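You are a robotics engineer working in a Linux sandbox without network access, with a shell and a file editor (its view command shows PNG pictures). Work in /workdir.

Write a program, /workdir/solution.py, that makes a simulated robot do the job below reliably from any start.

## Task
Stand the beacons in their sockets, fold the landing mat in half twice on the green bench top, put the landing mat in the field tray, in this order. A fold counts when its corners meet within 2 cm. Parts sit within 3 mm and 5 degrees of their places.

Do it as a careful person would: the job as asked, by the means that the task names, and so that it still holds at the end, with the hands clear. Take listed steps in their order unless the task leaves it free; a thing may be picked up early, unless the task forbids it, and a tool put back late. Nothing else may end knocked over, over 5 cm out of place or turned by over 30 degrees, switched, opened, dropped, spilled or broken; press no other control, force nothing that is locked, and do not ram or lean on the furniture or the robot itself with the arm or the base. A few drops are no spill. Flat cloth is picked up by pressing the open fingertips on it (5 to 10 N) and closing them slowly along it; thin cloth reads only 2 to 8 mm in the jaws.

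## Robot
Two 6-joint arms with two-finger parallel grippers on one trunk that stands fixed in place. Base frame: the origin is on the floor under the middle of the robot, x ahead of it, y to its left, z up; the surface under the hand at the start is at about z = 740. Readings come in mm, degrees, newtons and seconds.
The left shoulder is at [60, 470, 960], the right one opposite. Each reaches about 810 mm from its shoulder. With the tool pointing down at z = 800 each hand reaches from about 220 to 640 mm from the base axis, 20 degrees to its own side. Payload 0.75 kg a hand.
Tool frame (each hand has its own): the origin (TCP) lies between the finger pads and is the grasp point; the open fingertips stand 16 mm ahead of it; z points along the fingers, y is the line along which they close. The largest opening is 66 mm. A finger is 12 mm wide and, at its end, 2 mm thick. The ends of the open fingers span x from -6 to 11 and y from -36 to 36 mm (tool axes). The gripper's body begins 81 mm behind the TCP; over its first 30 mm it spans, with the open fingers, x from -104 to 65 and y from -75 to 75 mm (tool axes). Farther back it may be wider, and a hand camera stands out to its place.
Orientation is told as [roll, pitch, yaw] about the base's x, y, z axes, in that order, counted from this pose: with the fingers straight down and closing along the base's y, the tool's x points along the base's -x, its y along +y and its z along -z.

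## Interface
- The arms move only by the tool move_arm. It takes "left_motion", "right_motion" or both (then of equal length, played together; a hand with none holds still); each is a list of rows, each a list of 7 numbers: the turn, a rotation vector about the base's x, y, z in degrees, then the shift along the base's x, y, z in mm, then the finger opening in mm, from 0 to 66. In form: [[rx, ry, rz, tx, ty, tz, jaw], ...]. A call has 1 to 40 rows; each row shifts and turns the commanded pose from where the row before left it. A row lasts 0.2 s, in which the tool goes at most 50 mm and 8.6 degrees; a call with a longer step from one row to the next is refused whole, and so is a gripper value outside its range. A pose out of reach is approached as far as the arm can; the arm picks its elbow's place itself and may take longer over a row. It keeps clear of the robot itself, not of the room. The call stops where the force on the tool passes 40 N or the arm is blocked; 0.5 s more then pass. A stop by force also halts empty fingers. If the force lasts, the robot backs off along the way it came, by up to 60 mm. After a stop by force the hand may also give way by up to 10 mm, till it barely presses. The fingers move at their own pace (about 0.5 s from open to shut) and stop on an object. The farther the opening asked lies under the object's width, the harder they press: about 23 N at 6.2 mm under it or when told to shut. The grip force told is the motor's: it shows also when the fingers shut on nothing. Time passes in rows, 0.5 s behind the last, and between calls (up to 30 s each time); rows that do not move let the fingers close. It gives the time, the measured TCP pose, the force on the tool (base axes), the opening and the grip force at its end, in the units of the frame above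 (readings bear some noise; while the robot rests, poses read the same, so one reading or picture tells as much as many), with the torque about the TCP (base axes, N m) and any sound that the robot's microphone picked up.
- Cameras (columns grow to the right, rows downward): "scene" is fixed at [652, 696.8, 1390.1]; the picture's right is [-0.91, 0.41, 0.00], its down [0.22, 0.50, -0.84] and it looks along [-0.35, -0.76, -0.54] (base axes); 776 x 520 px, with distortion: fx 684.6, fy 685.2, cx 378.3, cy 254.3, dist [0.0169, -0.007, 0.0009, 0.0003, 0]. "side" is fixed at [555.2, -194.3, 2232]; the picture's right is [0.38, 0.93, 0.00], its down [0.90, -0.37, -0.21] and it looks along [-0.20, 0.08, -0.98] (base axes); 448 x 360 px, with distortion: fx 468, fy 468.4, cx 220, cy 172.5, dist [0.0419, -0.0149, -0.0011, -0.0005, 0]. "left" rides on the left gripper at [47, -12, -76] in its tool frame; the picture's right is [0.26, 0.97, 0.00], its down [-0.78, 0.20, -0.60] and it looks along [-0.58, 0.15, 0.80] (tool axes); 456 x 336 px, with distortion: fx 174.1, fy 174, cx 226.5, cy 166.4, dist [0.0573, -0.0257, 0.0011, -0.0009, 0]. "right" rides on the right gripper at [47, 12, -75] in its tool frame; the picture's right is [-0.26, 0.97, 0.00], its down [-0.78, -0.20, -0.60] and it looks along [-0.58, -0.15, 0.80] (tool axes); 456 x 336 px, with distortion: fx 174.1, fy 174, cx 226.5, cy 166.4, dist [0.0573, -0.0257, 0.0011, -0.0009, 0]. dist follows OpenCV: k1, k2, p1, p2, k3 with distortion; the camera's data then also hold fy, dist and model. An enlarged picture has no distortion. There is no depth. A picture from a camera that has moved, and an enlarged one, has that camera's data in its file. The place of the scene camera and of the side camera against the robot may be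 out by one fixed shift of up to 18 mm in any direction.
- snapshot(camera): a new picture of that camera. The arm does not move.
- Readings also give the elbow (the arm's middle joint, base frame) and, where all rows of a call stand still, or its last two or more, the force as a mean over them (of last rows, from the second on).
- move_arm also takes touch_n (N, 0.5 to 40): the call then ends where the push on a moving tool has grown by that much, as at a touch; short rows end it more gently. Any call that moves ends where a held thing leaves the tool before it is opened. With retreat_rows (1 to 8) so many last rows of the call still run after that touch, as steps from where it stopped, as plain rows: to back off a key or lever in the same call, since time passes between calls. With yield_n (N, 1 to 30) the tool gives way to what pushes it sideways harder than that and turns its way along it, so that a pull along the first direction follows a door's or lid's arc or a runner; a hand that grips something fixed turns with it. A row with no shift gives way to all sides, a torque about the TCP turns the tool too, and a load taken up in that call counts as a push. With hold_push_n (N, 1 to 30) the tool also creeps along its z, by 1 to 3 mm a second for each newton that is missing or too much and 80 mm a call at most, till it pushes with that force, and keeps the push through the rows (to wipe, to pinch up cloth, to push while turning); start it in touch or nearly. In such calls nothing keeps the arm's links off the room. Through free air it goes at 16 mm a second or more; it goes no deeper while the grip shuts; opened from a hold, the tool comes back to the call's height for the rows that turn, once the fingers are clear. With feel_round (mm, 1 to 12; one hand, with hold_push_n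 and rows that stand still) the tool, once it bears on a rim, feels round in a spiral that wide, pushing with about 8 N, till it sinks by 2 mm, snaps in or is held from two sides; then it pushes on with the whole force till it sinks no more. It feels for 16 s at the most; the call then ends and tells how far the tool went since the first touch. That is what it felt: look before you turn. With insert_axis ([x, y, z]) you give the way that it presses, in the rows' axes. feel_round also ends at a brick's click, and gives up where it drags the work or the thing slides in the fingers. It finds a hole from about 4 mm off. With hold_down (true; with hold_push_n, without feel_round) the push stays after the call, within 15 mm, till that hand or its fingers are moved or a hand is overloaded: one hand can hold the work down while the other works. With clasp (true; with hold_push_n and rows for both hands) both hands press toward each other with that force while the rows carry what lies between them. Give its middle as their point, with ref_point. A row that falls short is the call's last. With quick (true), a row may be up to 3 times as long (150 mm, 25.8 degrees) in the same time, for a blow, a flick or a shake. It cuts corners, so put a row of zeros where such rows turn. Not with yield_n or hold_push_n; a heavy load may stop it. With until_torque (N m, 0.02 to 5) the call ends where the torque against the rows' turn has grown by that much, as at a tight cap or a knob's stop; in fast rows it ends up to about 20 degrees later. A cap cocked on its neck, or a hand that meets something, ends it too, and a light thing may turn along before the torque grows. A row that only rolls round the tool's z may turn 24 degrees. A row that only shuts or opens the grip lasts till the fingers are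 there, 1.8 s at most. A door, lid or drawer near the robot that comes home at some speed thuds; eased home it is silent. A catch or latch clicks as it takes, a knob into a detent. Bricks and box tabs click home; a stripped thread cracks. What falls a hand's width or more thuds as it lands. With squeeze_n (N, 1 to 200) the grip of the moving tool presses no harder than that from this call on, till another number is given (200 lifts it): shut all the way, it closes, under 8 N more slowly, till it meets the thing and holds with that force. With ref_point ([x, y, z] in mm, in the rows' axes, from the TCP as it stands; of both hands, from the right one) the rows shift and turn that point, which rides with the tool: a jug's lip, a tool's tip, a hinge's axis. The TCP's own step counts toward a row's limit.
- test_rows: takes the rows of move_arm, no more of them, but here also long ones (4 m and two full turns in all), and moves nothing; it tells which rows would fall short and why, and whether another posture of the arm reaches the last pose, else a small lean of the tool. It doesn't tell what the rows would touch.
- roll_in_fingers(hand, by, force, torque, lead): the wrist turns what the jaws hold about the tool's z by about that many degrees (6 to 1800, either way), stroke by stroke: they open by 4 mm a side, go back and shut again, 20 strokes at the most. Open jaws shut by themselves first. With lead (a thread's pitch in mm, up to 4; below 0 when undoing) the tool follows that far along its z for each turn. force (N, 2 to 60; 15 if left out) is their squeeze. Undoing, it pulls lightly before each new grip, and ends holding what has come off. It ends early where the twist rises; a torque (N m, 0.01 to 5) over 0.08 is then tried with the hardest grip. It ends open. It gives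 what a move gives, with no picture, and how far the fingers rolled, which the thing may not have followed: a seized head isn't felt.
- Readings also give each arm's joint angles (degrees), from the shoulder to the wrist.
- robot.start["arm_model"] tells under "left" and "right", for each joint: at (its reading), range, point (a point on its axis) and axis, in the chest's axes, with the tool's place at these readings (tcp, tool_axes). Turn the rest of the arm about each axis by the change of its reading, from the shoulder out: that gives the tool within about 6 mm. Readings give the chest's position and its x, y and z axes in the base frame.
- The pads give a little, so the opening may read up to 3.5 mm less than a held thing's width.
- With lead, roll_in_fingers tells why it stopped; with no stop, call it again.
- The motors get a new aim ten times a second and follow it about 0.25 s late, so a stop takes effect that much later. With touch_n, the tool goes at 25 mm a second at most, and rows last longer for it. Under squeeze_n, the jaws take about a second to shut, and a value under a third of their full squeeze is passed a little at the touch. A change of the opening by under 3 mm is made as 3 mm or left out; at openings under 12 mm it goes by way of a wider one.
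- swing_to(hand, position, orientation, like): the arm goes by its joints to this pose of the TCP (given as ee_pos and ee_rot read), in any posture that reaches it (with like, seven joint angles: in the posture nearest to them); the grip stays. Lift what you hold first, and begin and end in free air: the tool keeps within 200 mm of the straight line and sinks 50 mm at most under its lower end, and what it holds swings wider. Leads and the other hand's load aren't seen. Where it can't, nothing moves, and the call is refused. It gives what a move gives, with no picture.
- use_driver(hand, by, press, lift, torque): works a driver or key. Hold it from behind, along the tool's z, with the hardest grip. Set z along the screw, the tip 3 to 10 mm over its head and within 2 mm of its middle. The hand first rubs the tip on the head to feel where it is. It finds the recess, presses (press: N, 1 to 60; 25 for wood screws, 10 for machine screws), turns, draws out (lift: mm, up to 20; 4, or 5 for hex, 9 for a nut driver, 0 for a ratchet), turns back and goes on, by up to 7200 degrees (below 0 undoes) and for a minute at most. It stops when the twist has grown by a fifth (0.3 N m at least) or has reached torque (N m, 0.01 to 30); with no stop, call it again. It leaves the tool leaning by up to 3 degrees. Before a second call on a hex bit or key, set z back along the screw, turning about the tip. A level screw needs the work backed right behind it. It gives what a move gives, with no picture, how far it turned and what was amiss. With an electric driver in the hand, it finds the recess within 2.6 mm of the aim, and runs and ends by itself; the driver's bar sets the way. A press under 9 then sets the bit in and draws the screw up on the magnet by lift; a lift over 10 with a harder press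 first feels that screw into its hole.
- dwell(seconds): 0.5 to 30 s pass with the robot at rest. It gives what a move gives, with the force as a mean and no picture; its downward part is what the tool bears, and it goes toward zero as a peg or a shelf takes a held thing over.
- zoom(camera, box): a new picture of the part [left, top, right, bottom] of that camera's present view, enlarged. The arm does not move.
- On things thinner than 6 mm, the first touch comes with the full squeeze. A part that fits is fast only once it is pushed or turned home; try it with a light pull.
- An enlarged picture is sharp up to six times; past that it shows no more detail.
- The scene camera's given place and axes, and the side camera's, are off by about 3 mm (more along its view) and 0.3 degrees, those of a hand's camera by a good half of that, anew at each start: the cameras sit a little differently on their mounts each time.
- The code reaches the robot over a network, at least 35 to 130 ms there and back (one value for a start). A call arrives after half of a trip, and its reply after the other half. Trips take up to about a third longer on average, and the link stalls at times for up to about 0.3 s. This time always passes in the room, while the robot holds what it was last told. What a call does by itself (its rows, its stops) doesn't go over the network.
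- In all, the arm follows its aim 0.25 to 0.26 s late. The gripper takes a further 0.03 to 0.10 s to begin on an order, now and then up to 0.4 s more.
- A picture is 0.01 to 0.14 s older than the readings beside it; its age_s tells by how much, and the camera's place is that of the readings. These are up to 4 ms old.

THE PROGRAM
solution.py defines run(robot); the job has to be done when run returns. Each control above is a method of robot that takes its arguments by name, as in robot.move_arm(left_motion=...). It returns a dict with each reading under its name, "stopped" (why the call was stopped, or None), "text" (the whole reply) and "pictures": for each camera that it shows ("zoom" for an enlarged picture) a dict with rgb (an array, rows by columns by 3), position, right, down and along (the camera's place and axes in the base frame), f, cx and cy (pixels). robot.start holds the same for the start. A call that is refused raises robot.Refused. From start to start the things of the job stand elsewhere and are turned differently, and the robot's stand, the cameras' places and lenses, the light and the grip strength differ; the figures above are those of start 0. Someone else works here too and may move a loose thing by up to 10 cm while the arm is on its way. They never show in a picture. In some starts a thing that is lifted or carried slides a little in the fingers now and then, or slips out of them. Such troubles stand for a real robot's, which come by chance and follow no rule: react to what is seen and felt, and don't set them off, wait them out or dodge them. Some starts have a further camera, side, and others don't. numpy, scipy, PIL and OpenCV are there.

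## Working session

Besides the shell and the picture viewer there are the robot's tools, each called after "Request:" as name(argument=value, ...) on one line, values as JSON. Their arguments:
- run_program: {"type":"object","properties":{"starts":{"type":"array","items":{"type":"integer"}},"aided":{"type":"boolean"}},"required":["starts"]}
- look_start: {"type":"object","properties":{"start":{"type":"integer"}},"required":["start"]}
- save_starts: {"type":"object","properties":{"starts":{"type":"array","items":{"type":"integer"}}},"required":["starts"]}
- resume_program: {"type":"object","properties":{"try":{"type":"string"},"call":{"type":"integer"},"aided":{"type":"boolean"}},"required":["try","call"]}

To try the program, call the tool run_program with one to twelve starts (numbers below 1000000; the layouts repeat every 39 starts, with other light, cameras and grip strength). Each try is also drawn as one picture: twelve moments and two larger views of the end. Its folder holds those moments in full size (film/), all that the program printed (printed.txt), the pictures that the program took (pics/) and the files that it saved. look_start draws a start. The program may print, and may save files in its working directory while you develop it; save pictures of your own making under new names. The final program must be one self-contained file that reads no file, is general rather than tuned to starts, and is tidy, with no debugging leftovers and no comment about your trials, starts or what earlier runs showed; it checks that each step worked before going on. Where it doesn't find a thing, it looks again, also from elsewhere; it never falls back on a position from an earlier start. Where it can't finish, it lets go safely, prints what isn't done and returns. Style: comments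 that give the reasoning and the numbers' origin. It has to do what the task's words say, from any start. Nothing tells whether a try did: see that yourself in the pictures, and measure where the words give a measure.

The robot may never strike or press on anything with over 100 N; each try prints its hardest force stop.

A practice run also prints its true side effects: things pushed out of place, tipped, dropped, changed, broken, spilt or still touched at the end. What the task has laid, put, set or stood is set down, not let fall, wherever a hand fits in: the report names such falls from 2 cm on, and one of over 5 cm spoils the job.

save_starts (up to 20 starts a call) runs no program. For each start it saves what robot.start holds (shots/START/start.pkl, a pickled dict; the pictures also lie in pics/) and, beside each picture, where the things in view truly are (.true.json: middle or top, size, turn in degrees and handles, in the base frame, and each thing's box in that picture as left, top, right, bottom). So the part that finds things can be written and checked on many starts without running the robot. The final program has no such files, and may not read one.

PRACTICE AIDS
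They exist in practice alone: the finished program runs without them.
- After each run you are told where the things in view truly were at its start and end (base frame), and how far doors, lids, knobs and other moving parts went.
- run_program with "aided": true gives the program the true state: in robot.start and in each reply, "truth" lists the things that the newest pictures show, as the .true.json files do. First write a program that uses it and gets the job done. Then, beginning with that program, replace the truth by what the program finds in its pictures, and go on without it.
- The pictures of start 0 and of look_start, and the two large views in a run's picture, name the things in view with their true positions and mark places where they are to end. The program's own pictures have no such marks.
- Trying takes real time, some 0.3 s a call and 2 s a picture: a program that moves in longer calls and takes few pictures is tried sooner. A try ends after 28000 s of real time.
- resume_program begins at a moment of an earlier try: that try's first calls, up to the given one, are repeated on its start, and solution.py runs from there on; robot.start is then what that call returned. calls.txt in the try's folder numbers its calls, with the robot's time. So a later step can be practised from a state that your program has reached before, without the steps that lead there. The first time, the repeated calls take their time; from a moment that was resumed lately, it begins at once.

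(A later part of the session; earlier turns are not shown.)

```bash
cd /workdir && cat dev/e17.py && cat src/50_pinch.py
```

```text
STARTS = [1, 17, 3, 6, 7, 20, 11, 14, 16, 19, 24, 33]
def run(robot):
    try: job(robot)
    except Trouble as t: say('GAVE UP', t); print('GAVE UP', t)
def job(robot):
    n = STARTS.index(which(robot)); DEV['quiet'] = True
    DEV['lay'] = 'slow'; DEV['jaws'] = dict(left=54.0, right=46.0); DEV['closed'] = True
    DEV['r1'] = dict((dict(kind='fore', h=9, flop=1), dict(kind='back', h=9, flop=-8))[n % 2], sideways=False)
    sense = (-1, 1)[n // 2 % 2]; DEV['run'] = (75, -110) if sense < 0 else (-165, 20); DEV['step2'] = 25.0; DEV['far_inset'] = 28
    DEV['share'] = (0.5, 0.72, 0.5)[n // 4]; DEV['H'] = (62, 50, 42)[n // 4]
    say('VAR', DEV['r1']['kind'], sense, DEV['share'], DEV['H'])
    rig = Rig(robot); room = Room(rig); room.survey(); set_frame(room, room.look_at_mat())
    Beacons(rig, room).run(); say('BEACONS done', rig.readings['clock'])
    f = Folding(rig, room)
    f.fold_once(); tips = np.array([DEV['tips'][s] for s in SIDES]) - [0, 0, 740]
    strip = f.look((200, -300), (600, 200)); t = own(); dev_state(rig, 'F1', (290, -250), (510, 130))
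    say('FOLD1 err', rnd(t[0] - t[3]), rnd(t[1] - t[2]), 'rel tips', rnd(t[:2] - tips), 'open', opened())
    f.fold_again(strip)
    packet = f.look((220, -280), (580, 180)); t = own(); c = packet.middle; dev_state(rig, 'F2', c - 120, c + 120); report('FOLD2')
    if spread(t) > 80: raise Trouble('fold 2')
    DEV['closed'] = False
    f.stow(packet, sense); rig.park(); dev_state(rig, 'end', room.tray.middle - 140, room.tray.middle + 140); report('END'); say('tray', rnd(room.tray.middle))


# ---------------------------------------------------------------- taking hold of cloth

PINCH_JAWS = 46.0      # narrower pinches only push the cloth together; wider ones crease more of it
OUTSIDE = 4.0          # the outer finger stands on the bench, this far off the edge
INSET = 13.0           # from a corner along its edge: the whole 12 mm finger stays on the cloth
CLOTH = 0.3            # held cloth reads 0.6 mm or more, empty jaws read 0
PUSH = 8.0             # the task's 5 to 10 N
INNER_BEARS = 0.17     # N m: the push on a fingertip 23 mm off the middle gives 0.2 and more


class Hold(NamedTuple):
    """A pinch across an edge of the cloth, `inset` from a corner's tip (0: no corner is near).
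    The hand looks along the edge, and comes down with its outer finger lower by `tilt`."""
    tip: np.ndarray
    along: np.ndarray
    inward: np.ndarray
    inset: float = INSET
    lean: float = 0.0
    jaws: float = PINCH_JAWS
    tilt: float = 3.5
    on_edge: bool = True

    @property
    def edge(self):
        return self.tip + self.inset * self.along

    @property
    def axis(self):
        """Turning about this lowers the inner finger."""
        return at_height(left_of(self.inward), 0)

    def pose(self, height=0.0, more_tilt=0.0):
        middle = self.edge + self.on_edge * (self.jaws / 2 - OUTSIDE) * self.inward
        R = turn(-(self.tilt + more_tilt) * self.axis) @ tool_axes(heading_of(self.along), self.lean)
        return tips_at(at_height(middle, BENCH + height), R)

    def within_reach(self, side):
        """The same pinch with the least lean that lets the arm get there."""
        return min((self._replace(lean=lean) for lean in range(-40, 46, 5)),
                   key=lambda hold: abs(hold.lean) + 20 * max(0, 18 - reach_to_spare(side, hold.pose())))


def corner_near(view, guess, outward, radius):
    """The point of the mat's outline near `guess` that lies farthest `outward`; None if the
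    picture doesn't show one with bench round it."""
    plan = Plan([view], guess - radius - 70, guess + radius + 70)
    outline = Mat(plan).outline
    if outline is None or not (norm(outline - guess) < radius).any():
        return None
    near = outline[norm(outline - guess) < radius]
    tip = near[(near @ outward).argmax()].astype(float)
    save_plan('corner', plan, [outline], [guess, tip]); say('  corner d%d' % DEV['n'], rnd(tip), 'was', rnd(guess))  #DEV
    seen = plan.at(morph(plan.known, cv2.MORPH_ERODE, 3), [tip])[0] > 0.5
    return tip if seen and norm(tip - guess) < radius - 3 else None


def edge_near(view, hold):
    """The hold, shifted so that its outer finger just misses the outermost layer."""
    plan = Plan([view], hold.edge - 110, hold.edge + 110)
    outline = Mat(plan).outline
    if outline is None or not hold.on_edge:
        return hold
    save_plan('edge', plan, [outline], [hold.edge])  #DEV
    across, along = (outline - hold.edge) @ hold.inward, (outline - hold.edge) @ hold.along
    near = (np.abs(along) < 9) & (np.abs(across) < 25) & (plan.at(morph(plan.known, cv2.MORPH_ERODE, 3), outline) > 0.5)
    if near.sum() < 8:
        return hold
    say('  edge d%d off %.1f' % (DEV['n'], np.percentile(across[near], 20)))  #DEV
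    return hold._replace(tip=hold.tip + np.percentile(across[near], 20) * hold.inward)


class Pincher:
    """Pinches edges of the mat with one hand or with both at once."""

    def __init__(self, rig, room):
        self.rig, self.room = rig, room

    def take(self, holds):
        """Pinch and ease off the bench. Returns the holds, with the insets as they came out."""
        rig, taken = self.rig, {}
        for _ in range(3):
            wanted = self.come_down({side: hold for side, hold in holds.items() if side not in taken})
            self.level(wanted)
            rig.play({side: [(np.zeros(3), np.zeros(3), jaw) for jaw in (*(hold.jaws - np.arange(4, 25, 4)), 0, 0)]
                      for side, hold in wanted.items()}, hold_push_n=PUSH, insert_axis=DOWN)
            if DEV.get('closed'): dev_state(rig, 'CLOSED', hands=list(wanted))  #DEV
            self.room.forget_mat()
            insets = {side: (rig.tips(side)[:2] - hold.tip) @ hold.along for side, hold in wanted.items()}
            weak = [side for side in wanted if rig.readings[side + "_finger_force"] < 12]
            if weak:      # the gripper stopped at the first touch
                rig.play({side: [(np.zeros(3), np.zeros(3), jaw) for jaw in (3.5, 0.0)] for side in weak})
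            rig.rise(wanted, 20, 12.0)
            say('PINCH', [(s, rig.opening(s), rig.readings[s + '_finger_force'], rnd(insets[s]), rnd(rig.tips(s))) for s in wanted])  #DEV
            taken.update({side: hold._replace(inset=insets[side]) for side, hold in wanted.items()
                          if rig.opening(side) > CLOTH})
            if len(taken) == len(holds):
                return taken
            holds = {**holds, **wanted}
        raise Trouble("the mat could not be pinched")

    def come_down(self, holds):
        """Close in on the edges by the hands' own pictures. The hands only sink and untilt, since
        the joints' friction shifts a hand whenever it reverses."""
        rig, room = self.rig, self.room
        rig.rise(holds, 70)
        rig.go({side: hold.pose(80, 2) for side, hold in holds.items()}, step=48.0,
               jaws={side: hold.jaws for side, hold in holds.items()}, squeeze_n=20)
        for side, hold in holds.items():
            view = rig.hand_view(side, room.marks)[0]
            tip = corner_near(view, hold.tip, -np.sign(hold.inset) * hold.along - hold.inward, 60) if hold.inset else None
            holds[side] = edge_near(view, hold) if tip is None else hold._replace(tip=tip)
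        rig.go({side: hold.pose(45, 2) for side, hold in holds.items()})
        holds = {side: edge_near(rig.hand_view(side, room.marks)[0], hold) for side, hold in holds.items()}
        for height, tilt in ((28, 1.5), (20, 1.0), (15, 0.5), (12, 0.0)):
            rig.go({side: hold.pose(height, tilt) for side, hold in holds.items()})
        return holds

    def press(self, sides, push=PUSH):
        """The soft arm needs some 25 mm of creep to cross the gap and build up the push."""
        rig = self.rig
        for _ in range(3):
            if not rig.hold_still(sides, 13, hold_push_n=push, hold_down=True, insert_axis=DOWN):
                break

    def level(self, holds):
        """A pinch needs both fingertips down, which takes the closing line level within a degree;
        the readings don't tell it that well. So each hand lands on its outer finger and rolls
        until the torque shows that the inner one bears."""
        rig = self.rig
        self.press(holds)
        rolls, rolled = dict.fromkeys(holds, 0.7), dict.fromkeys(holds, 0)
        for _ in range(18):
            rig.play({side: [(rolls[side] * hold.axis, np.zeros(3), hold.jaws)] + [(np.zeros(3), np.zeros(3), hold.jaws)] * 2
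                      for side, hold in holds.items()}, hold_push_n=PUSH, hold_down=True, insert_axis=DOWN)
            for side, hold in holds.items():
                bears = np.array(rig.readings[side + "_torque"]) @ hold.axis < -INNER_BEARS
                DEV.setdefault('T' + side, []).append((rnd(np.degrees(np.arcsin(rig.pose(side).R[:, 2] @ at_height(hold.inward, 0))), 1), rnd(100 * np.array(rig.readings[side + "_torque"]) @ hold.axis)))  #DEV
                if rolls[side] < 0:
                    rolls[side] = 0.7
                elif rolls[side] and bears:      # at the very first step it may have borne all along
                    rolls[side] = 0.0 if rolled[side] else -3.5
                rolled[side] += 1
            if not any(rolls.values()):
                break
        for side in holds:      # the touch also tells the hand's true height
            say('  LEVEL', side, 'z', rnd(rig.tips(side)[2] - BENCH, 1), 'off', rnd((rig.tips(side)[:2] - holds[side].edge) @ holds[side].inward - holds[side].on_edge * (holds[side].jaws / 2 - OUTSIDE), 1), DEV.pop('T' + side))  #DEV
            rig.error[side] = rig.error[side].shifted((BENCH - rig.tips(side)[2]) * UP)
```

Request:
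run_program(starts=[1,17,3,6,7,20,11,14,16,19,24,33], aided=true)

```text
start 1: the program ran to its end; ended at 246 s after 235 calls; force stops 0; side effects: none; picture: runs/024_start1/film.png
truly, at the start (base frame, mm): landing beacon middle [468.0, -121.0, 769.0], turned 71.0 degrees; landing beacon middle [392.0, -150.0, 769.0], turned -169.0 degrees; landing beacon middle [476.0, -273.0, 769.0], turned -33.0 degrees; landing mat middle [494.0, 86.0, 746.0], its own corners [[301.0, 219.0, 740.0], [343.0, -115.0, 753.0], [621.0, 99.0, 741.0], [659.0, 259.0, 740.0]], 81% lying open; green bench top top [548.0, -120.0, 740.0], turned -90.0 degrees; field tray top [426.0, -445.0, 744.0], turned -90.0 degrees; field tray middle [399.0, -445.0, 754.0], turned -90.0 degrees
truly, at the end (base frame, mm): landing beacon middle [274.0, -373.0, 773.0], turned 72.0 degrees; landing beacon middle [274.0, -446.0, 773.0], turned -168.0 degrees; landing beacon middle [274.0, -518.0, 773.0], turned -32.0 degrees; landing mat middle [422.0, -472.0, 751.0], its own corners [[494.0, -387.0, 746.0], [456.0, -401.0, 744.0], [482.0, -401.0, 745.0], [461.0, -383.0, 748.0]], 18% lying open; green bench top top [548.0, -120.0, 740.0], turned -90.0 degrees; field tray top [426.0, -445.0, 744.0], turned -90.0 degrees; field tray middle [399.0, -445.0, 754.0], turned -90.0 degrees

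start 17: the program ran to its end; ended at 275 s after 248 calls; force stops 0; side effects: none; picture: runs/024_start17/film.png
truly, at the start (base frame, mm): landing beacon middle [424.0, -99.0, 769.0], turned 54.0 degrees; landing beacon middle [465.0, -223.0, 769.0], turned 15.0 degrees; landing beacon middle [271.0, -117.0, 769.0], turned -71.0 degrees; landing mat middle [494.0, 101.0, 746.0], its own corners [[324.0, 262.0, 740.0], [314.0, -74.0, 753.0], [621.0, 95.0, 741.0], [683.0, 245.0, 740.0]], 81% lying open; green bench top top [548.0, -120.0, 740.0], turned -90.0 degrees; field tray top [426.0, -445.0, 744.0], turned -90.0 degrees; field tray middle [399.0, -445.0, 754.0], turned -90.0 degrees
truly, at the end (base frame, mm): landing beacon middle [273.0, -374.0, 773.0], turned 53.0 degrees; landing beacon middle [273.0, -518.0, 773.0], turned 15.0 degrees; landing beacon middle [273.0, -446.0, 773.0], turned -72.0 degrees; landing mat middle [421.0, -490.0, 751.0], its own corners [[468.0, -403.0, 754.0], [455.0, -442.0, 744.0], [462.0, -428.0, 748.0], [471.0, -419.0, 745.0]], 16% lying open; green bench top top [548.0, -120.0, 740.0], turned -90.0 degrees; field tray top [426.0, -445.0, 744.0], turned -90.0 degrees; field tray middle [399.0, -445.0, 754.0], turned -90.0 degrees

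start 3: the program ran to its end; ended at 250 s after 243 calls; force stops 1, the hardest at 40 N; side effects: none; picture: runs/024_start3/film.png
truly, at the start (base frame, mm): landing beacon middle [329.0, -92.0, 770.0], turned -7.0 degrees; landing beacon middle [402.0, -257.0, 769.0], turned 87.0 degrees; landing beacon middle [287.0, -202.0, 769.0], turned 90.0 degrees; landing mat middle [461.0, 110.0, 746.0], its own corners [[249.0, 216.0, 740.0], [343.0, -113.0, 740.0], [581.0, 135.0, 741.0], [598.0, 306.0, 740.0]], 84% lying open; green bench top top [548.0, -120.0, 740.0], turned -90.0 degrees; field tray top [426.0, -445.0, 744.0], turned -90.0 degrees; field tray middle [399.0, -445.0, 754.0], turned -90.0 degrees
truly, at the end (base frame, mm): landing beacon middle [276.0, -363.0, 773.0], turned -8.0 degrees; landing beacon middle [272.0, -507.0, 773.0], turned 85.0 degrees; landing beacon middle [274.0, -436.0, 773.0], turned 89.0 degrees; landing mat middle [420.0, -413.0, 751.0], its own corners [[454.0, -494.0, 744.0], [433.0, -500.0, 754.0], [443.0, -505.0, 745.0], [447.0, -493.0, 745.0]], 15% lying open; green bench top top [548.0, -120.0, 740.0], turned -90.0 degrees; field tray top [427.0, -439.0, 744.0], turned -91.0 degrees; field tray middle [400.0, -438.0, 754.0], turned -91.0 degrees

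start 6: the program ran to its end; ended at 262 s after 255 calls; force stops 0; side effects: none; picture: runs/024_start6/film.png
truly, at the start (base frame, mm): landing beacon middle [551.0, -129.0, 769.0], turned 43.0 degrees; landing beacon middle [634.0, -231.0, 769.0], turned -40.0 degrees; landing beacon middle [537.0, -257.0, 769.0], turned 158.0 degrees; landing mat middle [409.0, 155.0, 746.0], its own corners [[208.0, 274.0, 740.0], [273.0, -57.0, 751.0], [534.0, 176.0, 741.0], [562.0, 339.0, 740.0]], 82% lying open; green bench top top [548.0, -120.0, 740.0], turned -90.0 degrees; field tray top [426.0, -445.0, 744.0], turned -90.0 degrees; field tray middle [399.0, -445.0, 754.0], turned -90.0 degrees
truly, at the end (base frame, mm): landing beacon middle [274.0, -372.0, 773.0], turned 44.0 degrees; landing beacon middle [274.0, -444.0, 773.0], turned -55.0 degrees; landing beacon middle [274.0, -517.0, 773.0], turned 159.0 degrees; landing mat middle [425.0, -415.0, 753.0], its own corners [[443.0, -493.0, 744.0], [479.0, -493.0, 748.0], [460.0, -491.0, 756.0], [446.0, -469.0, 745.0]], 14% lying open; green bench top top [548.0, -120.0, 740.0], turned -90.0 degrees; field tray top [427.0, -445.0, 744.0], turned -90.0 degrees; field tray middle [400.0, -445.0, 754.0], turned -90.0 degrees

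start 7: the program ran to its end; ended at 220 s after 228 calls; force stops 0; side effects: none; picture: runs/024_start7/film.png
truly, at the start (base frame, mm): landing beacon middle [272.0, -239.0, 769.0], turned 27.0 degrees; landing beacon middle [366.0, -99.0, 769.0], turned -70.0 degrees; landing beacon middle [423.0, -178.0, 769.0], turned 81.0 degrees; landing mat middle [480.0, 147.0, 746.0], its own corners [[300.0, 297.0, 740.0], [312.0, -40.0, 753.0], [608.0, 149.0, 741.0], [660.0, 304.0, 740.0]], 81% lying open; green bench top top [548.0, -120.0, 740.0], turned -90.0 degrees; field tray top [426.0, -445.0, 744.0], turned -90.0 degrees; field tray middle [399.0, -445.0, 754.0], turned -90.0 degrees
truly, at the end (base frame, mm): landing beacon middle [272.0, -528.0, 773.0], turned 28.0 degrees; landing beacon middle [266.0, -383.0, 773.0], turned -77.0 degrees; landing beacon middle [268.0, -455.0, 773.0], turned 78.0 degrees; landing mat middle [376.0, -45.0, 753.0], its own corners [[441.0, 34.0, 740.0], [428.0, 18.0, 746.0], [370.0, -6.0, 740.0], [336.0, 53.0, 747.0]], 22% lying open; green bench top top [548.0, -120.0, 740.0], turned -90.0 degrees; field tray top [421.0, -450.0, 744.0], turned -88.0 degrees; field tray middle [394.0, -451.0, 754.0], turned -88.0 degrees
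GAVE UP fold 2

start 20: the program ran to its end; ended at 198 s after 212 calls; force stops 0; side effects: none; picture: runs/024_start20/film.png
truly, at the start (base frame, mm): landing beacon middle [581.0, -246.0, 769.0], turned 111.0 degrees; landing beacon middle [480.0, -294.0, 769.0], turned 92.0 degrees; landing beacon middle [421.0, -218.0, 769.0], turned 106.0 degrees; landing mat middle [477.0, 102.0, 746.0], its own corners [[311.0, 267.0, 740.0], [294.0, -69.0, 752.0], [604.0, 93.0, 741.0], [670.0, 243.0, 740.0]], 82% lying open; green bench top top [548.0, -170.0, 740.0], turned -90.0 degrees; field tray top [426.0, -495.0, 744.0], turned -90.0 degrees; field tray middle [399.0, -495.0, 754.0], turned -90.0 degrees
truly, at the end (base frame, mm): landing beacon middle [273.0, -419.0, 773.0], turned 112.0 degrees; landing beacon middle [272.0, -564.0, 773.0], turned 92.0 degrees; landing beacon middle [273.0, -492.0, 773.0], turned 106.0 degrees; landing mat middle [370.0, -32.0, 753.0], its own corners [[434.0, 27.0, 747.0], [391.0, 2.0, 740.0], [352.0, 20.0, 742.0], [347.0, 83.0, 765.0]], 21% lying open; green bench top top [548.0, -170.0, 740.0], turned -90.0 degrees; field tray top [425.0, -493.0, 744.0], turned -90.0 degrees; field tray middle [398.0, -493.0, 754.0], turned -90.0 degrees
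GAVE UP fold 2

start 11: the program ran to its end; ended at 232 s after 240 calls; force stops 0; side effects: none; picture: runs/024_start11/film.png
truly, at the start (base frame, mm): landing beacon middle [335.0, -239.0, 769.0], turned 69.0 degrees; landing beacon middle [434.0, -226.0, 769.0], turned 67.0 degrees; landing beacon middle [502.0, -154.0, 769.0], turned 67.0 degrees; landing mat middle [448.0, 129.0, 746.0], its own corners [[281.0, 293.0, 740.0], [266.0, -44.0, 751.0], [574.0, 120.0, 741.0], [640.0, 271.0, 740.0]], 82% lying open; green bench top top [548.0, -120.0, 740.0], turned -90.0 degrees; field tray top [426.0, -445.0, 744.0], turned -90.0 degrees; field tray middle [399.0, -445.0, 754.0], turned -90.0 degrees
truly, at the end (base frame, mm): landing beacon middle [272.0, -516.0, 773.0], turned 70.0 degrees; landing beacon middle [273.0, -444.0, 773.0], turned 67.0 degrees; landing beacon middle [273.0, -372.0, 773.0], turned 68.0 degrees; landing mat middle [419.0, -400.0, 754.0], its own corners [[431.0, -429.0, 745.0], [430.0, -485.0, 766.0], [464.0, -486.0, 744.0], [438.0, -459.0, 747.0]], 15% lying open; green bench top top [548.0, -120.0, 740.0], turned -90.0 degrees; field tray top [426.0, -445.0, 744.0], turned -90.0 degrees; field tray middle [399.0, -445.0, 754.0], turned -90.0 degrees

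start 14: the program ran to its end; ended at 200 s after 211 calls; force stops 0; side effects: none; picture: runs/024_start14/film.png
truly, at the start (base frame, mm): landing beacon middle [407.0, -307.0, 769.0], turned -122.0 degrees; landing beacon middle [339.0, -234.0, 769.0], turned -28.0 degrees; landing beacon middle [316.0, -157.0, 769.0], turned 126.0 degrees; landing mat middle [469.0, 65.0, 746.0], its own corners [[307.0, 235.0, 740.0], [281.0, -102.0, 751.0], [596.0, 51.0, 741.0], [665.0, 204.0, 740.0]], 82% lying open; green bench top top [548.0, -170.0, 740.0], turned -90.0 degrees; field tray top [426.0, -495.0, 744.0], turned -90.0 degrees; field tray middle [399.0, -495.0, 754.0], turned -90.0 degrees
truly, at the end (base frame, mm): landing beacon middle [274.0, -495.0, 773.0], turned -114.0 degrees; landing beacon middle [273.0, -567.0, 773.0], turned -13.0 degrees; landing beacon middle [274.0, -423.0, 773.0], turned 127.0 degrees; landing mat middle [407.0, -26.0, 751.0], its own corners [[496.0, -81.0, 741.0], [424.0, -108.0, 768.0], [460.0, -116.0, 740.0], [456.0, -107.0, 740.0]], 18% lying open; green bench top top [548.0, -170.0, 740.0], turned -90.0 degrees; field tray top [426.0, -495.0, 744.0], turned -90.0 degrees; field tray middle [399.0, -495.0, 754.0], turned -90.0 degrees
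Trying again: the beacon is no longer where it stood
GAVE UP fold 2

start 16: the program ran to its end; ended at 243 s after 246 calls; force stops 0; side effects: none; picture: runs/024_start16/film.png
truly, at the start (base frame, mm): landing beacon middle [328.0, -244.0, 769.0], turned -168.0 degrees; landing beacon middle [367.0, -95.0, 769.0], turned 20.0 degrees; landing beacon middle [492.0, -114.0, 769.0], turned 45.0 degrees; landing mat middle [456.0, 183.0, 746.0], its own corners [[251.0, 296.0, 740.0], [327.0, -33.0, 752.0], [581.0, 209.0, 741.0], [603.0, 371.0, 740.0]], 82% lying open; green bench top top [548.0, -120.0, 740.0], turned -90.0 degrees; field tray top [426.0, -445.0, 744.0], turned -90.0 degrees; field tray middle [399.0, -445.0, 754.0], turned -90.0 degrees
truly, at the end (base frame, mm): landing beacon middle [277.0, -507.0, 773.0], turned -168.0 degrees; landing beacon middle [278.0, -436.0, 773.0], turned 17.0 degrees; landing beacon middle [280.0, -364.0, 773.0], turned 44.0 degrees; landing mat middle [429.0, -473.0, 751.0], its own corners [[487.0, -384.0, 754.0], [454.0, -406.0, 744.0], [488.0, -406.0, 749.0], [474.0, -389.0, 748.0]], 17% lying open; green bench top top [548.0, -120.0, 740.0], turned -90.0 degrees; field tray top [431.0, -439.0, 744.0], turned -91.0 degrees; field tray middle [404.0, -438.0, 754.0], turned -91.0 degrees

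start 19: the program ran to its end; ended at 361 s after 348 calls; force stops 0; side effects: none; picture: runs/024_start19/film.png
truly, at the start (base frame, mm): landing beacon middle [316.0, -177.0, 769.0], turned -125.0 degrees; landing beacon middle [485.0, -252.0, 769.0], turned 173.0 degrees; landing beacon middle [488.0, -166.0, 769.0], turned -165.0 degrees; landing mat middle [478.0, 93.0, 746.0], its own corners [[282.0, 221.0, 740.0], [333.0, -113.0, 753.0], [604.0, 109.0, 741.0], [638.0, 269.0, 740.0]], 81% lying open; green bench top top [548.0, -120.0, 740.0], turned -90.0 degrees; field tray top [426.0, -445.0, 744.0], turned -90.0 degrees; field tray middle [399.0, -445.0, 754.0], turned -90.0 degrees
truly, at the end (base frame, mm): landing beacon middle [277.0, -516.0, 773.0], turned -125.0 degrees; landing beacon middle [277.0, -444.0, 773.0], turned -179.0 degrees; landing beacon middle [277.0, -371.0, 773.0], turned -165.0 degrees; landing mat middle [424.0, -484.0, 751.0], its own corners [[486.0, -393.0, 747.0], [424.0, -424.0, 744.0], [441.0, -404.0, 744.0], [462.0, -398.0, 746.0]], 17% lying open; green bench top top [548.0, -120.0, 740.0], turned -90.0 degrees; field tray top [429.0, -444.0, 744.0], turned -90.0 degrees; field tray middle [402.0, -444.0, 754.0], turned -90.0 degrees
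Trying again: the beacon is not in the fingers

start 24: the program ran to its end; ended at 231 s after 225 calls; force stops 0; side effects: none; picture: runs/024_start24/film.png
truly, at the start (base frame, mm): landing beacon middle [364.0, -251.0, 769.0], turned 166.0 degrees; landing beacon middle [421.0, -139.0, 769.0], turned 14.0 degrees; landing beacon middle [504.0, -220.0, 769.0], turned 31.0 degrees; landing mat middle [472.0, 88.0, 746.0], its own corners [[341.0, 282.0, 740.0], [258.0, -44.0, 752.0], [594.0, 55.0, 741.0], [688.0, 189.0, 740.0]], 81% lying open; green bench top top [548.0, -120.0, 740.0], turned -90.0 degrees; field tray top [426.0, -445.0, 744.0], turned -90.0 degrees; field tray middle [399.0, -445.0, 754.0], turned -90.0 degrees
truly, at the end (base frame, mm): landing beacon middle [274.0, -516.0, 773.0], turned 165.0 degrees; landing beacon middle [274.0, -372.0, 773.0], turned 15.0 degrees; landing beacon middle [274.0, -444.0, 773.0], turned 31.0 degrees; landing mat middle [421.0, -23.0, 752.0], its own corners [[525.0, -53.0, 740.0], [432.0, -107.0, 771.0], [458.0, -121.0, 750.0], [477.0, -95.0, 740.0]], 20% lying open; green bench top top [548.0, -120.0, 740.0], turned -90.0 degrees; field tray top [426.0, -445.0, 744.0], turned -90.0 degrees; field tray middle [399.0, -445.0, 754.0], turned -90.0 degrees
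GAVE UP fold 2

start 33: the program ran to its end; ended at 274 s after 259 calls; force stops 0; side effects: none; picture: runs/024_start33/film.png
truly, at the start (base frame, mm): landing beacon middle [564.0, -150.0, 769.0], turned -107.0 degrees; landing beacon middle [364.0, -136.0, 769.0], turned 24.0 degrees; landing beacon middle [494.0, -253.0, 769.0], turned 145.0 degrees; landing mat middle [409.0, 142.0, 746.0], its own corners [[268.0, 329.0, 740.0], [203.0, -2.0, 751.0], [533.0, 114.0, 741.0], [620.0, 254.0, 740.0]], 81% lying open; green bench top top [548.0, -120.0, 740.0], turned -90.0 degrees; field tray top [426.0, -445.0, 744.0], turned -90.0 degrees; field tray middle [399.0, -445.0, 754.0], turned -90.0 degrees
truly, at the end (base frame, mm): landing beacon middle [274.0, -372.0, 773.0], turned -106.0 degrees; landing beacon middle [274.0, -444.0, 773.0], turned 23.0 degrees; landing beacon middle [274.0, -516.0, 773.0], turned 145.0 degrees; landing mat middle [421.0, -410.0, 751.0], its own corners [[421.0, -494.0, 756.0], [419.0, -486.0, 760.0], [429.0, -491.0, 756.0], [451.0, -484.0, 761.0]], 14% lying open; green bench top top [548.0, -120.0, 740.0], turned -90.0 degrees; field tray top [426.0, -445.0, 744.0], turned -90.0 degrees; field tray middle [399.0, -445.0, 754.0], turned -90.0 degrees
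```

```bash
cd /workdir && for s in 1 17 3 6 7 20 11 14 16 19 24 33; do echo "== $s"; grep -E "^ ?(\[[0-9. ]*\] )?.*(VAR|FOLD1|F2 holds|FOLD2|END|PINCH|GAVE)" runs/024_start$s/log.txt | sed 's/, /,/g' | cut -c1-260; done
```

```text
== 1
VAR fore -1 0.5 62
PINCH [('left',1.5,21.4,14,[322,209,759]),('right',1.8,20.5,14,[355,-93,760])]
FOLD1 err [22,-6,5] [10,-1,7] rel tips [[27,10,-3],[10,-13,-1]] open 0.47
F2 holds [[371,-64],[470,-69]] 44 gap 46 spare [11,10] stand 40 true mid [493,-72,6] [477,-69,0]
PINCH [('left',1.8,21.5,4,[376,-74,764]),('right',1.8,20.7,1,[471,-66,759])]
FOLD2 [[16,6,2],[-9,-13,0],[5,-2,0],[-12,9,1]] at [463,22] spread 32 flat 32 open 0.2
PINCH [('right',2.1,21.3,2,[421,-100,758])]
END [[21,6,6],[-17,-8,4],[9,-8,5],[-12,10,8]] at [470,-397] spread 41 flat 41 open 0.18
== 17
VAR back -1 0.5 62
PINCH [('left',1.5,21.8,15,[342,250,760]),('right',1.8,22.4,14,[326,-46,759])]
FOLD1 err [4,-2,9] [3,5,4] rel tips [[-24,12,0],[-8,-9,-5]] open 0.45
F2 holds [[343,-68],[444,-67]] 44 gap 48 spare [10,27] stand 40 true mid [455,-62,6] [451,-64,0]
PINCH [('left',2.0,14.6,5,[347,-69,755]),('right',2.0,14.0,3,[448,-61,761])]
FOLD2 [[6,15,10],[-2,-18,0],[2,-5,4],[-5,7,7]] at [442,19] spread 35 flat 34 open 0.19
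PINCH [('right',2.2,22.5,3,[401,-95,757])]
END [[4,20,14],[-9,-19,4],[-2,-5,8],[7,4,4]] at [458,-419] spread 42 flat 41 open 0.16
== 3
VAR fore 1 0.5 62
PINCH [('left',1.6,19.5,16,[274,206,760]),('right',1.8,20.4,15,[356,-99,759])]
FOLD1 err [16,-7,0] [6,2,9] rel tips [[15,11,-10],[9,-10,-1]] open 0.46
F2 holds [[355,-59],[455,-58]] 36 gap 25 spare [20,25] stand 60 true mid [475,-61,4] [464,-58,0]
PINCH [('left',2.0,20.1,4,[358,-63,756]),('right',2.2,20.1,-1,[454,-58,759])]
FOLD2 [[35,23,3],[-19,-12,11],[-8,-11,0],[-7,-1,0]] at [471,-89] spread 66 flat 65 open 0.19
PINCH [('right',2.2,20.2,6,[411,25,760])]
END [[9,4,4],[-10,-2,13],[-1,-7,4],[2,5,5]] at [442,-505] spread 23 flat 21 open 0.15
== 6
VAR back 1 0.5 62
PINCH [('left',1.6,18.7,14,[266,297,760]),('right',1.6,19.0,16,[294,-10,756])]
FOLD1 err [1,-12,2] [4,1,13] rel tips [[-18,10,-9],[-17,-17,5]] open 0.42
F2 holds [[317,-67],[430,-70]] 34 gap 28 spare [22,53] stand 24 true mid [435,-68,8] [433,-62,0]
PINCH [('left',2.2,19.4,5,[322,-70,761]),('right',1.9,18.0,3,[434,-65,760])]
FOLD2 [[9,13,1],[2,-8,15],[1,-6,0],[-13,0,0]] at [421,-106] spread 26 flat 26 open 0.18
PINCH [('right',2.2,19.4,3,[381,19,759])]
END [[-14,-7,4],[22,-7,8],[2,-5,14],[-11,18,5]] at [447,-486] spread 41 flat 41 open 0.14
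== 7
VAR fore -1 0.72 50
PINCH [('left',1.6,19.6,16,[329,281,759]),('right',1.8,20.0,15,[331,-15,758])]
FOLD1 err [21,-7,3] [14,2,12] rel tips [[28,16,-7],[22,-21,4]] open 0.47
F2 holds [[360,-68],[447,-71]] 44 gap 35 spare [9,27] stand 40 true mid [475,-71,8] [457,-68,0]
PINCH [('left',1.6,20.0,6,[365,-69,757]),('right',1.6,20.1,2,[449,-68,758])]
FOLD2 [[47,9,0],[34,-7,6],[-24,-31,0],[-58,28,7]] at [393,24] spread 107 flat 107 open 0.22
GAVE UP fold 2
== 20
VAR back -1 0.72 50
PINCH [('left',1.9,20.1,16,[340,243,760]),('right',1.9,19.5,17,[318,-50,760])]
FOLD1 err [8,-4,11] [8,9,14] rel tips [[-21,9,2],[-22,-10,5]] open 0.46
F2 holds [[340,-64],[430,-66]] 40 gap 27 spare [21,42] stand 42 true mid [446,-65,12] [438,-68,0]
PINCH [('left',1.9,19.5,7,[348,-71,760]),('right',1.9,21.9,3,[434,-61,759])]
FOLD2 [[53,-6,7],[10,-31,0],[-29,-13,2],[-34,50,25]] at [384,27] spread 105 flat 103 open 0.21
GAVE UP fold 2
== 11
VAR fore 1 0.72 50
PINCH [('left',1.7,19.8,15,[307,277,758]),('right',1.9,19.2,15,[287,-26,761])]
FOLD1 err [3,4,1] [3,4,8] rel tips [[-3,15,-8],[30,-15,-1]] open 0.46
F2 holds [[371,-75],[470,-63]] 44 gap 47 spare [-15,2] stand 40 true mid [494,-61,4] [491,-65,0]
PINCH [('left',2.1,19.4,1,[372,-71,759]),('right',1.9,19.5,-2,[468,-60,759])]
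FOLD2 [[16,25,12],[-20,-15,11],[11,-16,0],[-8,6,0]] at [472,-102] spread 55 flat 55 open 0.19
PINCH [('right',2.1,19.2,5,[447,14,755])]
END [[-9,36,5],[-12,-20,26],[23,-21,4],[-2,6,7]] at [439,-465] spread 66 flat 66 open 0.15
== 14
VAR back 1 0.72 50
PINCH [('left',1.6,17.3,15,[329,218,760]),('right',1.6,17.9,13,[296,-87,758])]
FOLD1 err [18,-3,-4] [-6,6,12] rel tips [[-9,13,-6],[-23,-10,3]] open 0.45
F2 holds [[352,-70],[451,-66]] 44 gap 46 spare [5,21] stand 40 true mid [458,-63,6] [452,-65,2]
PINCH [('left',1.9,17.5,4,[355,-74,755]),('right',2.2,17.8,4,[455,-59,757])]
FOLD2 [[37,22,1],[-35,-5,28],[1,-13,0],[-3,-4,0]] at [453,-105] spread 82 flat 77 open 0.18
GAVE UP fold 2
== 16
VAR fore -1 0.5 42
PINCH [('left',1.4,20.5,15,[274,285,761]),('right',1.8,20.4,12,[337,-11,760])]
FOLD1 err [10,-6,-1] [0,2,7] rel tips [[14,14,-10],[3,-15,-3]] open 0.46
F2 holds [[371,-78],[475,-76]] 44 gap 51 spare [-1,11] stand 40 true mid [485,-77,4] [480,-75,0]
PINCH [('left',1.9,20.3,6,[378,-83,760]),('right',2.1,19.6,1,[475,-75,756])]
FOLD2 [[22,16,2],[-13,-4,1],[3,-16,18],[-12,4,2]] at [462,16] spread 39 flat 39 open 0.19
PINCH [('right',2.1,20.1,1,[421,-105,759])]
END [[11,13,13],[-22,-10,4],[12,-10,8],[-2,7,6]] at [471,-402] spread 41 flat 40 open 0.17
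== 19
VAR back -1 0.5 42
PINCH [('left',1.8,22.6,16,[305,218,758]),('right',1.8,22.9,15,[347,-85,760])]
FOLD1 err [11,1,2] [7,4,10] rel tips [[-10,9,-8],[-24,-14,1]] open 0.45
F2 holds [[371,-60],[467,-60]] 44 gap 43 spare [13,6] stand 40 true mid [478,-59,6] [469,-61,0]
PINCH [('left',1.8,23.1,4,[375,-61,755]),('right',1.8,22.9,-5,[462,-63,758])]
FOLD2 [[31,7,0],[-21,-19,0],[-12,0,0],[3,12,0]] at [466,24] spread 58 flat 58 open 0.18
PINCH [('right',2.1,22.5,1,[420,-88,757])]
END [[33,12,7],[-29,-19,4],[-12,1,4],[9,7,6]] at [451,-400] spread 69 flat 69 open 0.17
== 24
VAR fore 1 0.5 42
PINCH [('left',1.8,19.9,15,[361,260,757]),('right',1.8,20.1,13,[283,-39,760])]
FOLD1 err [9,3,10] [19,3,10] rel tips [[8,15,2],[32,-17,1]] open 0.48
F2 holds [[377,-63],[468,-59]] 44 gap 39 spare [3,3] stand 40 true mid [489,-59,10] [475,-62,0]
PINCH [('left',2.1,20.6,5,[383,-69,761]),('right',1.8,20.3,-9,[460,-66,761])]
FOLD2 [[52,41,0],[-41,-12,31],[-15,-27,10],[4,-1,0]] at [473,-97] spread 111 flat 107 open 0.2
GAVE UP fold 2
== 33
VAR back 1 0.5 42
PINCH [('left',1.4,23.1,12,[321,324,760]),('right',1.7,23.0,13,[277,16,759])]
FOLD1 err [4,8,7] [-2,4,5] rel tips [[-19,13,1],[-33,-16,-4]] open 0.43
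F2 holds [[353,-77],[447,-60]] 44 gap 42 spare [0,20] stand 40 true mid [448,-64,6] [447,-70,0]
PINCH [('left',1.9,22.6,5,[358,-86,761]),('right',1.9,22.9,2,[448,-56,757])]
FOLD2 [[31,13,14],[-27,-12,9],[-15,-11,0],[11,10,1]] at [447,-93] spread 63 flat 63 open 0.18
PINCH [('right',2.2,23.2,6,[393,16,755])]
END [[-9,-5,15],[-11,3,20],[-1,-2,16],[21,5,21]] at [434,-495] spread 32 flat 32 open 0.14
```

```bash
cd /workdir && ls runs/024_start1/*.pkl && cat dev/kv.py && cat src/05_dev.py && python3 dev/kv.py 4 420 p0 runs/024_start{1,17,3,6,7,20,11,14,16,19,24,33}/k*_F1.pkl
```

```text
runs/024_start1/k01_CLOSED.pkl
runs/024_start1/k02_HANG.pkl
runs/024_start1/k03_LAID.pkl
runs/024_start1/k04_BEFORE.pkl
runs/024_start1/k05_F1.pkl
runs/024_start1/k06_CLOSED.pkl
runs/024_start1/k07_MID70.pkl
runs/024_start1/k08_HANG2.pkl
runs/024_start1/k09_LAID2.pkl
runs/024_start1/k10_F2.pkl
runs/024_start1/k11_SPINE.pkl
runs/024_start1/k12_CARRIED.pkl
runs/024_start1/k13_end.pkl
#!/usr/bin/env python3
"""kv.py ncols width view_index pkl... -> view/a.png (view_index may be a comma list; pN = plan of view N)"""
import sys, pickle, cv2, numpy as np, os
exec(open('/workdir/dev/lib.py').read())
def load(f):
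    d = pickle.load(open(f, 'rb')); vs = []
    for w in d['views']:
        v = View.__new__(View); v.__dict__.update(w); vs.append(v)
    d['views'] = vs; return d
if __name__ == '__main__':
    nc, w, idx = int(sys.argv[1]), int(sys.argv[2]), sys.argv[3].split(','); ims = []
    for f in sys.argv[4:]:
        d = load(f)
        for i in idx:
            if i[0] == 'p':
                v = d['views'][int(i[1:])]; o = d['own'][:, :2]; c = (o.min(0) + o.max(0)) / 2; h = np.array([max(130, np.ptp(o[:, 0]) / 2 + 50), max(130, np.ptp(o[:, 1]) / 2 + 40)])
                if 'fold1' in f: c[0] += 70
                if 'fold2' in f or 'gath' in f or 'end' in f: c += [60, -60]
                P = Plan([v], c - h, c + h); im = np.clip(P.rgb, 0, 255).astype(np.uint8)
                for k, p in enumerate(o): cv2.circle(im, tuple(int(x) for x in p - P.low), 2, [(0, 0, 255), (0, 255, 255), (255, 0, 255), (255, 255, 0)][k], -1)
                im = np.ascontiguousarray(im.transpose(1, 0, 2)[::-1, ::-1])
            else: im = d['views'][int(i)].rgb
            im = cv2.resize(im[..., ::-1], (w, int(im.shape[0] * w / im.shape[1])), interpolation=cv2.INTER_AREA if w < im.shape[1] else cv2.INTER_CUBIC)
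            cv2.putText(im, f.split('/')[-2].split('start')[-1] + ' ' + os.path.basename(f)[:-4], (3, 14), 0, 0.45, (0, 255, 255), 1); ims.append(im)
    H = max(i.shape[0] for i in ims); ims = [np.pad(i, ((0, H - i.shape[0]), (0, 0), (0, 0))) for i in ims]
    while len(ims) % nc: ims.append(np.zeros_like(ims[0]))
    cv2.imwrite('/workdir/view/a.png', np.vstack([np.hstack(ims[r:r + nc]) for r in range(0, len(ims), nc)]))
import pickle, os, time, re
DEV = dict(calls=0, n=0, truth=None, quiet=False)
def rnd(v, k=0):
    import numpy as np
    v = np.round(np.asarray(v, float), k)
    return (v.astype(int) if k == 0 else v).tolist()
def say(*a):
    with open('log.txt', 'a') as f: print(*a, file=f)
def log_move(rig, rows, options):
    r = rig.readings; out = []
    for h in rows:
        P = rig.pose(h); e = Rotation.from_matrix(P.R @ FINGERS_DOWN).as_euler('xyz', degrees=True)
        out.append(('%s %s %s F%s o%.1f g%.0f' % (h[0], rnd(P.p, 1), rnd(e, 1), rnd(r[h + '_force']), r[h + '_opening'], r[h + '_finger_force'])).replace(', ', ','))
    DEV['calls'] += 1
    n = len(next(iter(rows.values())))
    if r['clock'] - DEV.get('clock', 0) < 0.2 * n + 0.3 or 'short' in r['text'] or 'left the' in r['text']: say('  TEXT', n, 'rows:', ' / '.join(l for l in r['text'].splitlines() if not re.match(r'(left_|right_|chest|clock)', l))[:400])
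    DEV['clock'] = r['clock']
    say(' %d t=%.0f' % (DEV['calls'], r['clock']), ' | '.join(out), ' '.join(k for k in options if k != 'insert_axis'), (r['stopped'] or '')[:110], r.get('sound') or '')
def log_truth(reply):
    DEV['calls'] += 1
    t = reply.get('truth')
    if t:
        t = t['things'] if isinstance(t, dict) else t
        DEV['truth'] = t
        for m in t:
            if m['name'] == 'landing mat' and m['own_corners'] != DEV.get('mat'):
                DEV['mat'] = m['own_corners']; say('  TRUE mat', rnd(m['own_corners']), 'top', m['top_z'], 'open', m['lies_open'])
def log_fit(rig, side, view, marks, fit):
    say(('  fit d%d %s %s %s sd%s %d/%d' % (DEV['n'] + 1, side, rnd(fit.turn, 1), rnd(fit.shift), rnd(fit.spread[:3], 1) + rnd(fit.spread[3:]), fit.met.sum(), fit.in_sight.sum())).replace(', ', ','))
    im = view.rgb.copy(); uv = marks_in_picture(view, marks)[1]
    for (u, v), ok in zip(uv[fit.in_sight], fit.met[fit.in_sight]): cv2.circle(im, (int(round(u)), int(round(v))), 1, (0, 0, 255) if ok else (255, 0, 255), -1)
    save('fit_' + side, im)
def save(name, im):
    DEV['n'] += 1
    cv2.imwrite('d%03d_%s.png' % (DEV['n'], name), np.clip(im, 0, 255).astype(np.uint8)[..., ::-1])
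def save_plan(name, plan, lines=(), dots=()):
    im = np.clip(plan.rgb, 0, 255).astype(np.uint8)
    for l in lines: cv2.polylines(im, [np.round(np.asarray(l) - plan.low).astype(np.int32)], False, (0, 255, 255), 1)
    for d in dots: cv2.circle(im, tuple(int(x) for x in np.round(np.asarray(d)[:2] - plan.low)), 3, (255, 0, 255), -1)
    save(name, im.transpose(1, 0, 2)[::-1, ::-1])
def log_dome(view, foot, uv, offset):
    if norm(foot - view.eye) > 400: return
    say('  dome d%d' % (DEV['n'] + 1), rnd(foot, 1), 'n', len(offset), 'rms %.2f' % np.sqrt(np.mean(offset**2)))
    if DEV['quiet']: return
    im = cv2.resize(view.rgb, None, fx=2, fy=2, interpolation=cv2.INTER_CUBIC)
    cv2.polylines(im, [np.round(silhouette(view, foot + BEACON) * 2 + 0.5).astype(np.int32)], True, (0, 255, 255), 1)
    for u, v in uv: cv2.circle(im, (int(round(2 * u + .5)), int(round(2 * v + .5))), 1, (0, 0, 255), -1)
    save('dome', im)
def own():
    """True corners in the program's frame."""
    t = np.array(DEV['mat'], float); (y0, d0), (y1, d1) = DEV['frame']
    t[:, :2] += d0 + np.outer((t[:, 1] - y0) / (y1 - y0), d1 - d0); t[:, 2] -= 740
    return t
def set_frame(room, mat):
    ty = min((-445, -495, -545), key=lambda y: abs(y - room.tray.origin[1])); c0 = np.array(DEV['mat'][0][:2])
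    seen = min((c.tip for c in mat.corners()), key=lambda p: np.linalg.norm(p - c0)); d0 = room.tray.origin - [273, ty]
    DEV['frame'] = (ty, d0), (c0[1], (seen - c0 + d0) / 2 if np.linalg.norm(seen - c0 - d0) < 14 else d0); say('frame', rnd(d0), rnd(seen - c0))
def keep(tag, rig, views, **extra):
    DEV['k'] = DEV.get('k', 0) + 1
    d = dict(views=[{k: v for k, v in w.__dict__.items() if k not in ('smooth', 'masks', 'levels')} for w in views], own=own() if 'frame' in DEV and 'mat' in DEV else None,
             tips={s: rig.tips(s) for s in SIDES}, R={s: rig.pose(s).R for s in SIDES}, **extra)
    pickle.dump(d, open('k%02d_%s.pkl' % (DEV['k'], tag), 'wb'))
def spread(t): return max(np.linalg.norm(p - q) for p in t for q in t)
def opened(): return [m for m in DEV['truth'] if m['name'] == 'landing mat'][0]['lies_open']
def dev_state(rig, tag, low=None, high=None, hands=()):
    views = [rig.fixed_view(n, box(low, high)) for n in rig.fixed] if low is not None else []
    views += [rig.hand_view(s)[0] for s in hands]
    if not views: views = [rig.fixed_view(next(iter(rig.fixed)))]
    keep(tag, rig, views); t = own()
    say(tag, rnd(t), 'tips', rnd([rig.tips(s) - [0, 0, 740] for s in SIDES]), 'far %d' % norm(t[2] - t[3]), 'open', opened())
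def report(tag):
    t = own(); say(tag, rnd(t - [*t[:, :2].mean(0), 0]), 'at', rnd(t[:, :2].mean(0)), 'spread', rnd(spread(t)), 'flat', rnd(spread(t[:, :2])), 'open', opened())
LAY = {0: [235, 317], 1: [301, 219], 2: [263, 219], 3: [249, 216], 4: [242, 228], 5: [283, 242], 6: [208, 274], 7: [300, 297], 8: [257, 231], 9: [269, 239], 10: [345, 335], 11: [281, 293], 12: [201, 255], 13: [211, 231], 14: [307, 235], 15: [272, 247], 16: [251, 296], 17: [324, 262], 18: [315, 384], 19: [282, 221], 20: [311, 267], 21: [257, 369], 22: [222, 349], 23: [212, 223], 24: [341, 282], 25: [266, 253], 26: [334, 302], 27: [250, 227], 28: [202, 240], 29: [334, 375], 30: [252, 274], 31: [259, 214], 32: [218, 221], 33: [268, 329], 34: [344, 340], 35: [261, 271], 36: [222, 293], 37: [350, 337], 38: [238, 198]}
def which(robot):
    t = robot.start['truth']; t = t['things'] if isinstance(t, dict) else t
    c = np.array([m for m in t if m['name'] == 'landing mat'][0]['own_corners'])[0, :2]
    return min(LAY, key=lambda k: norm(c - LAY[k]))
```

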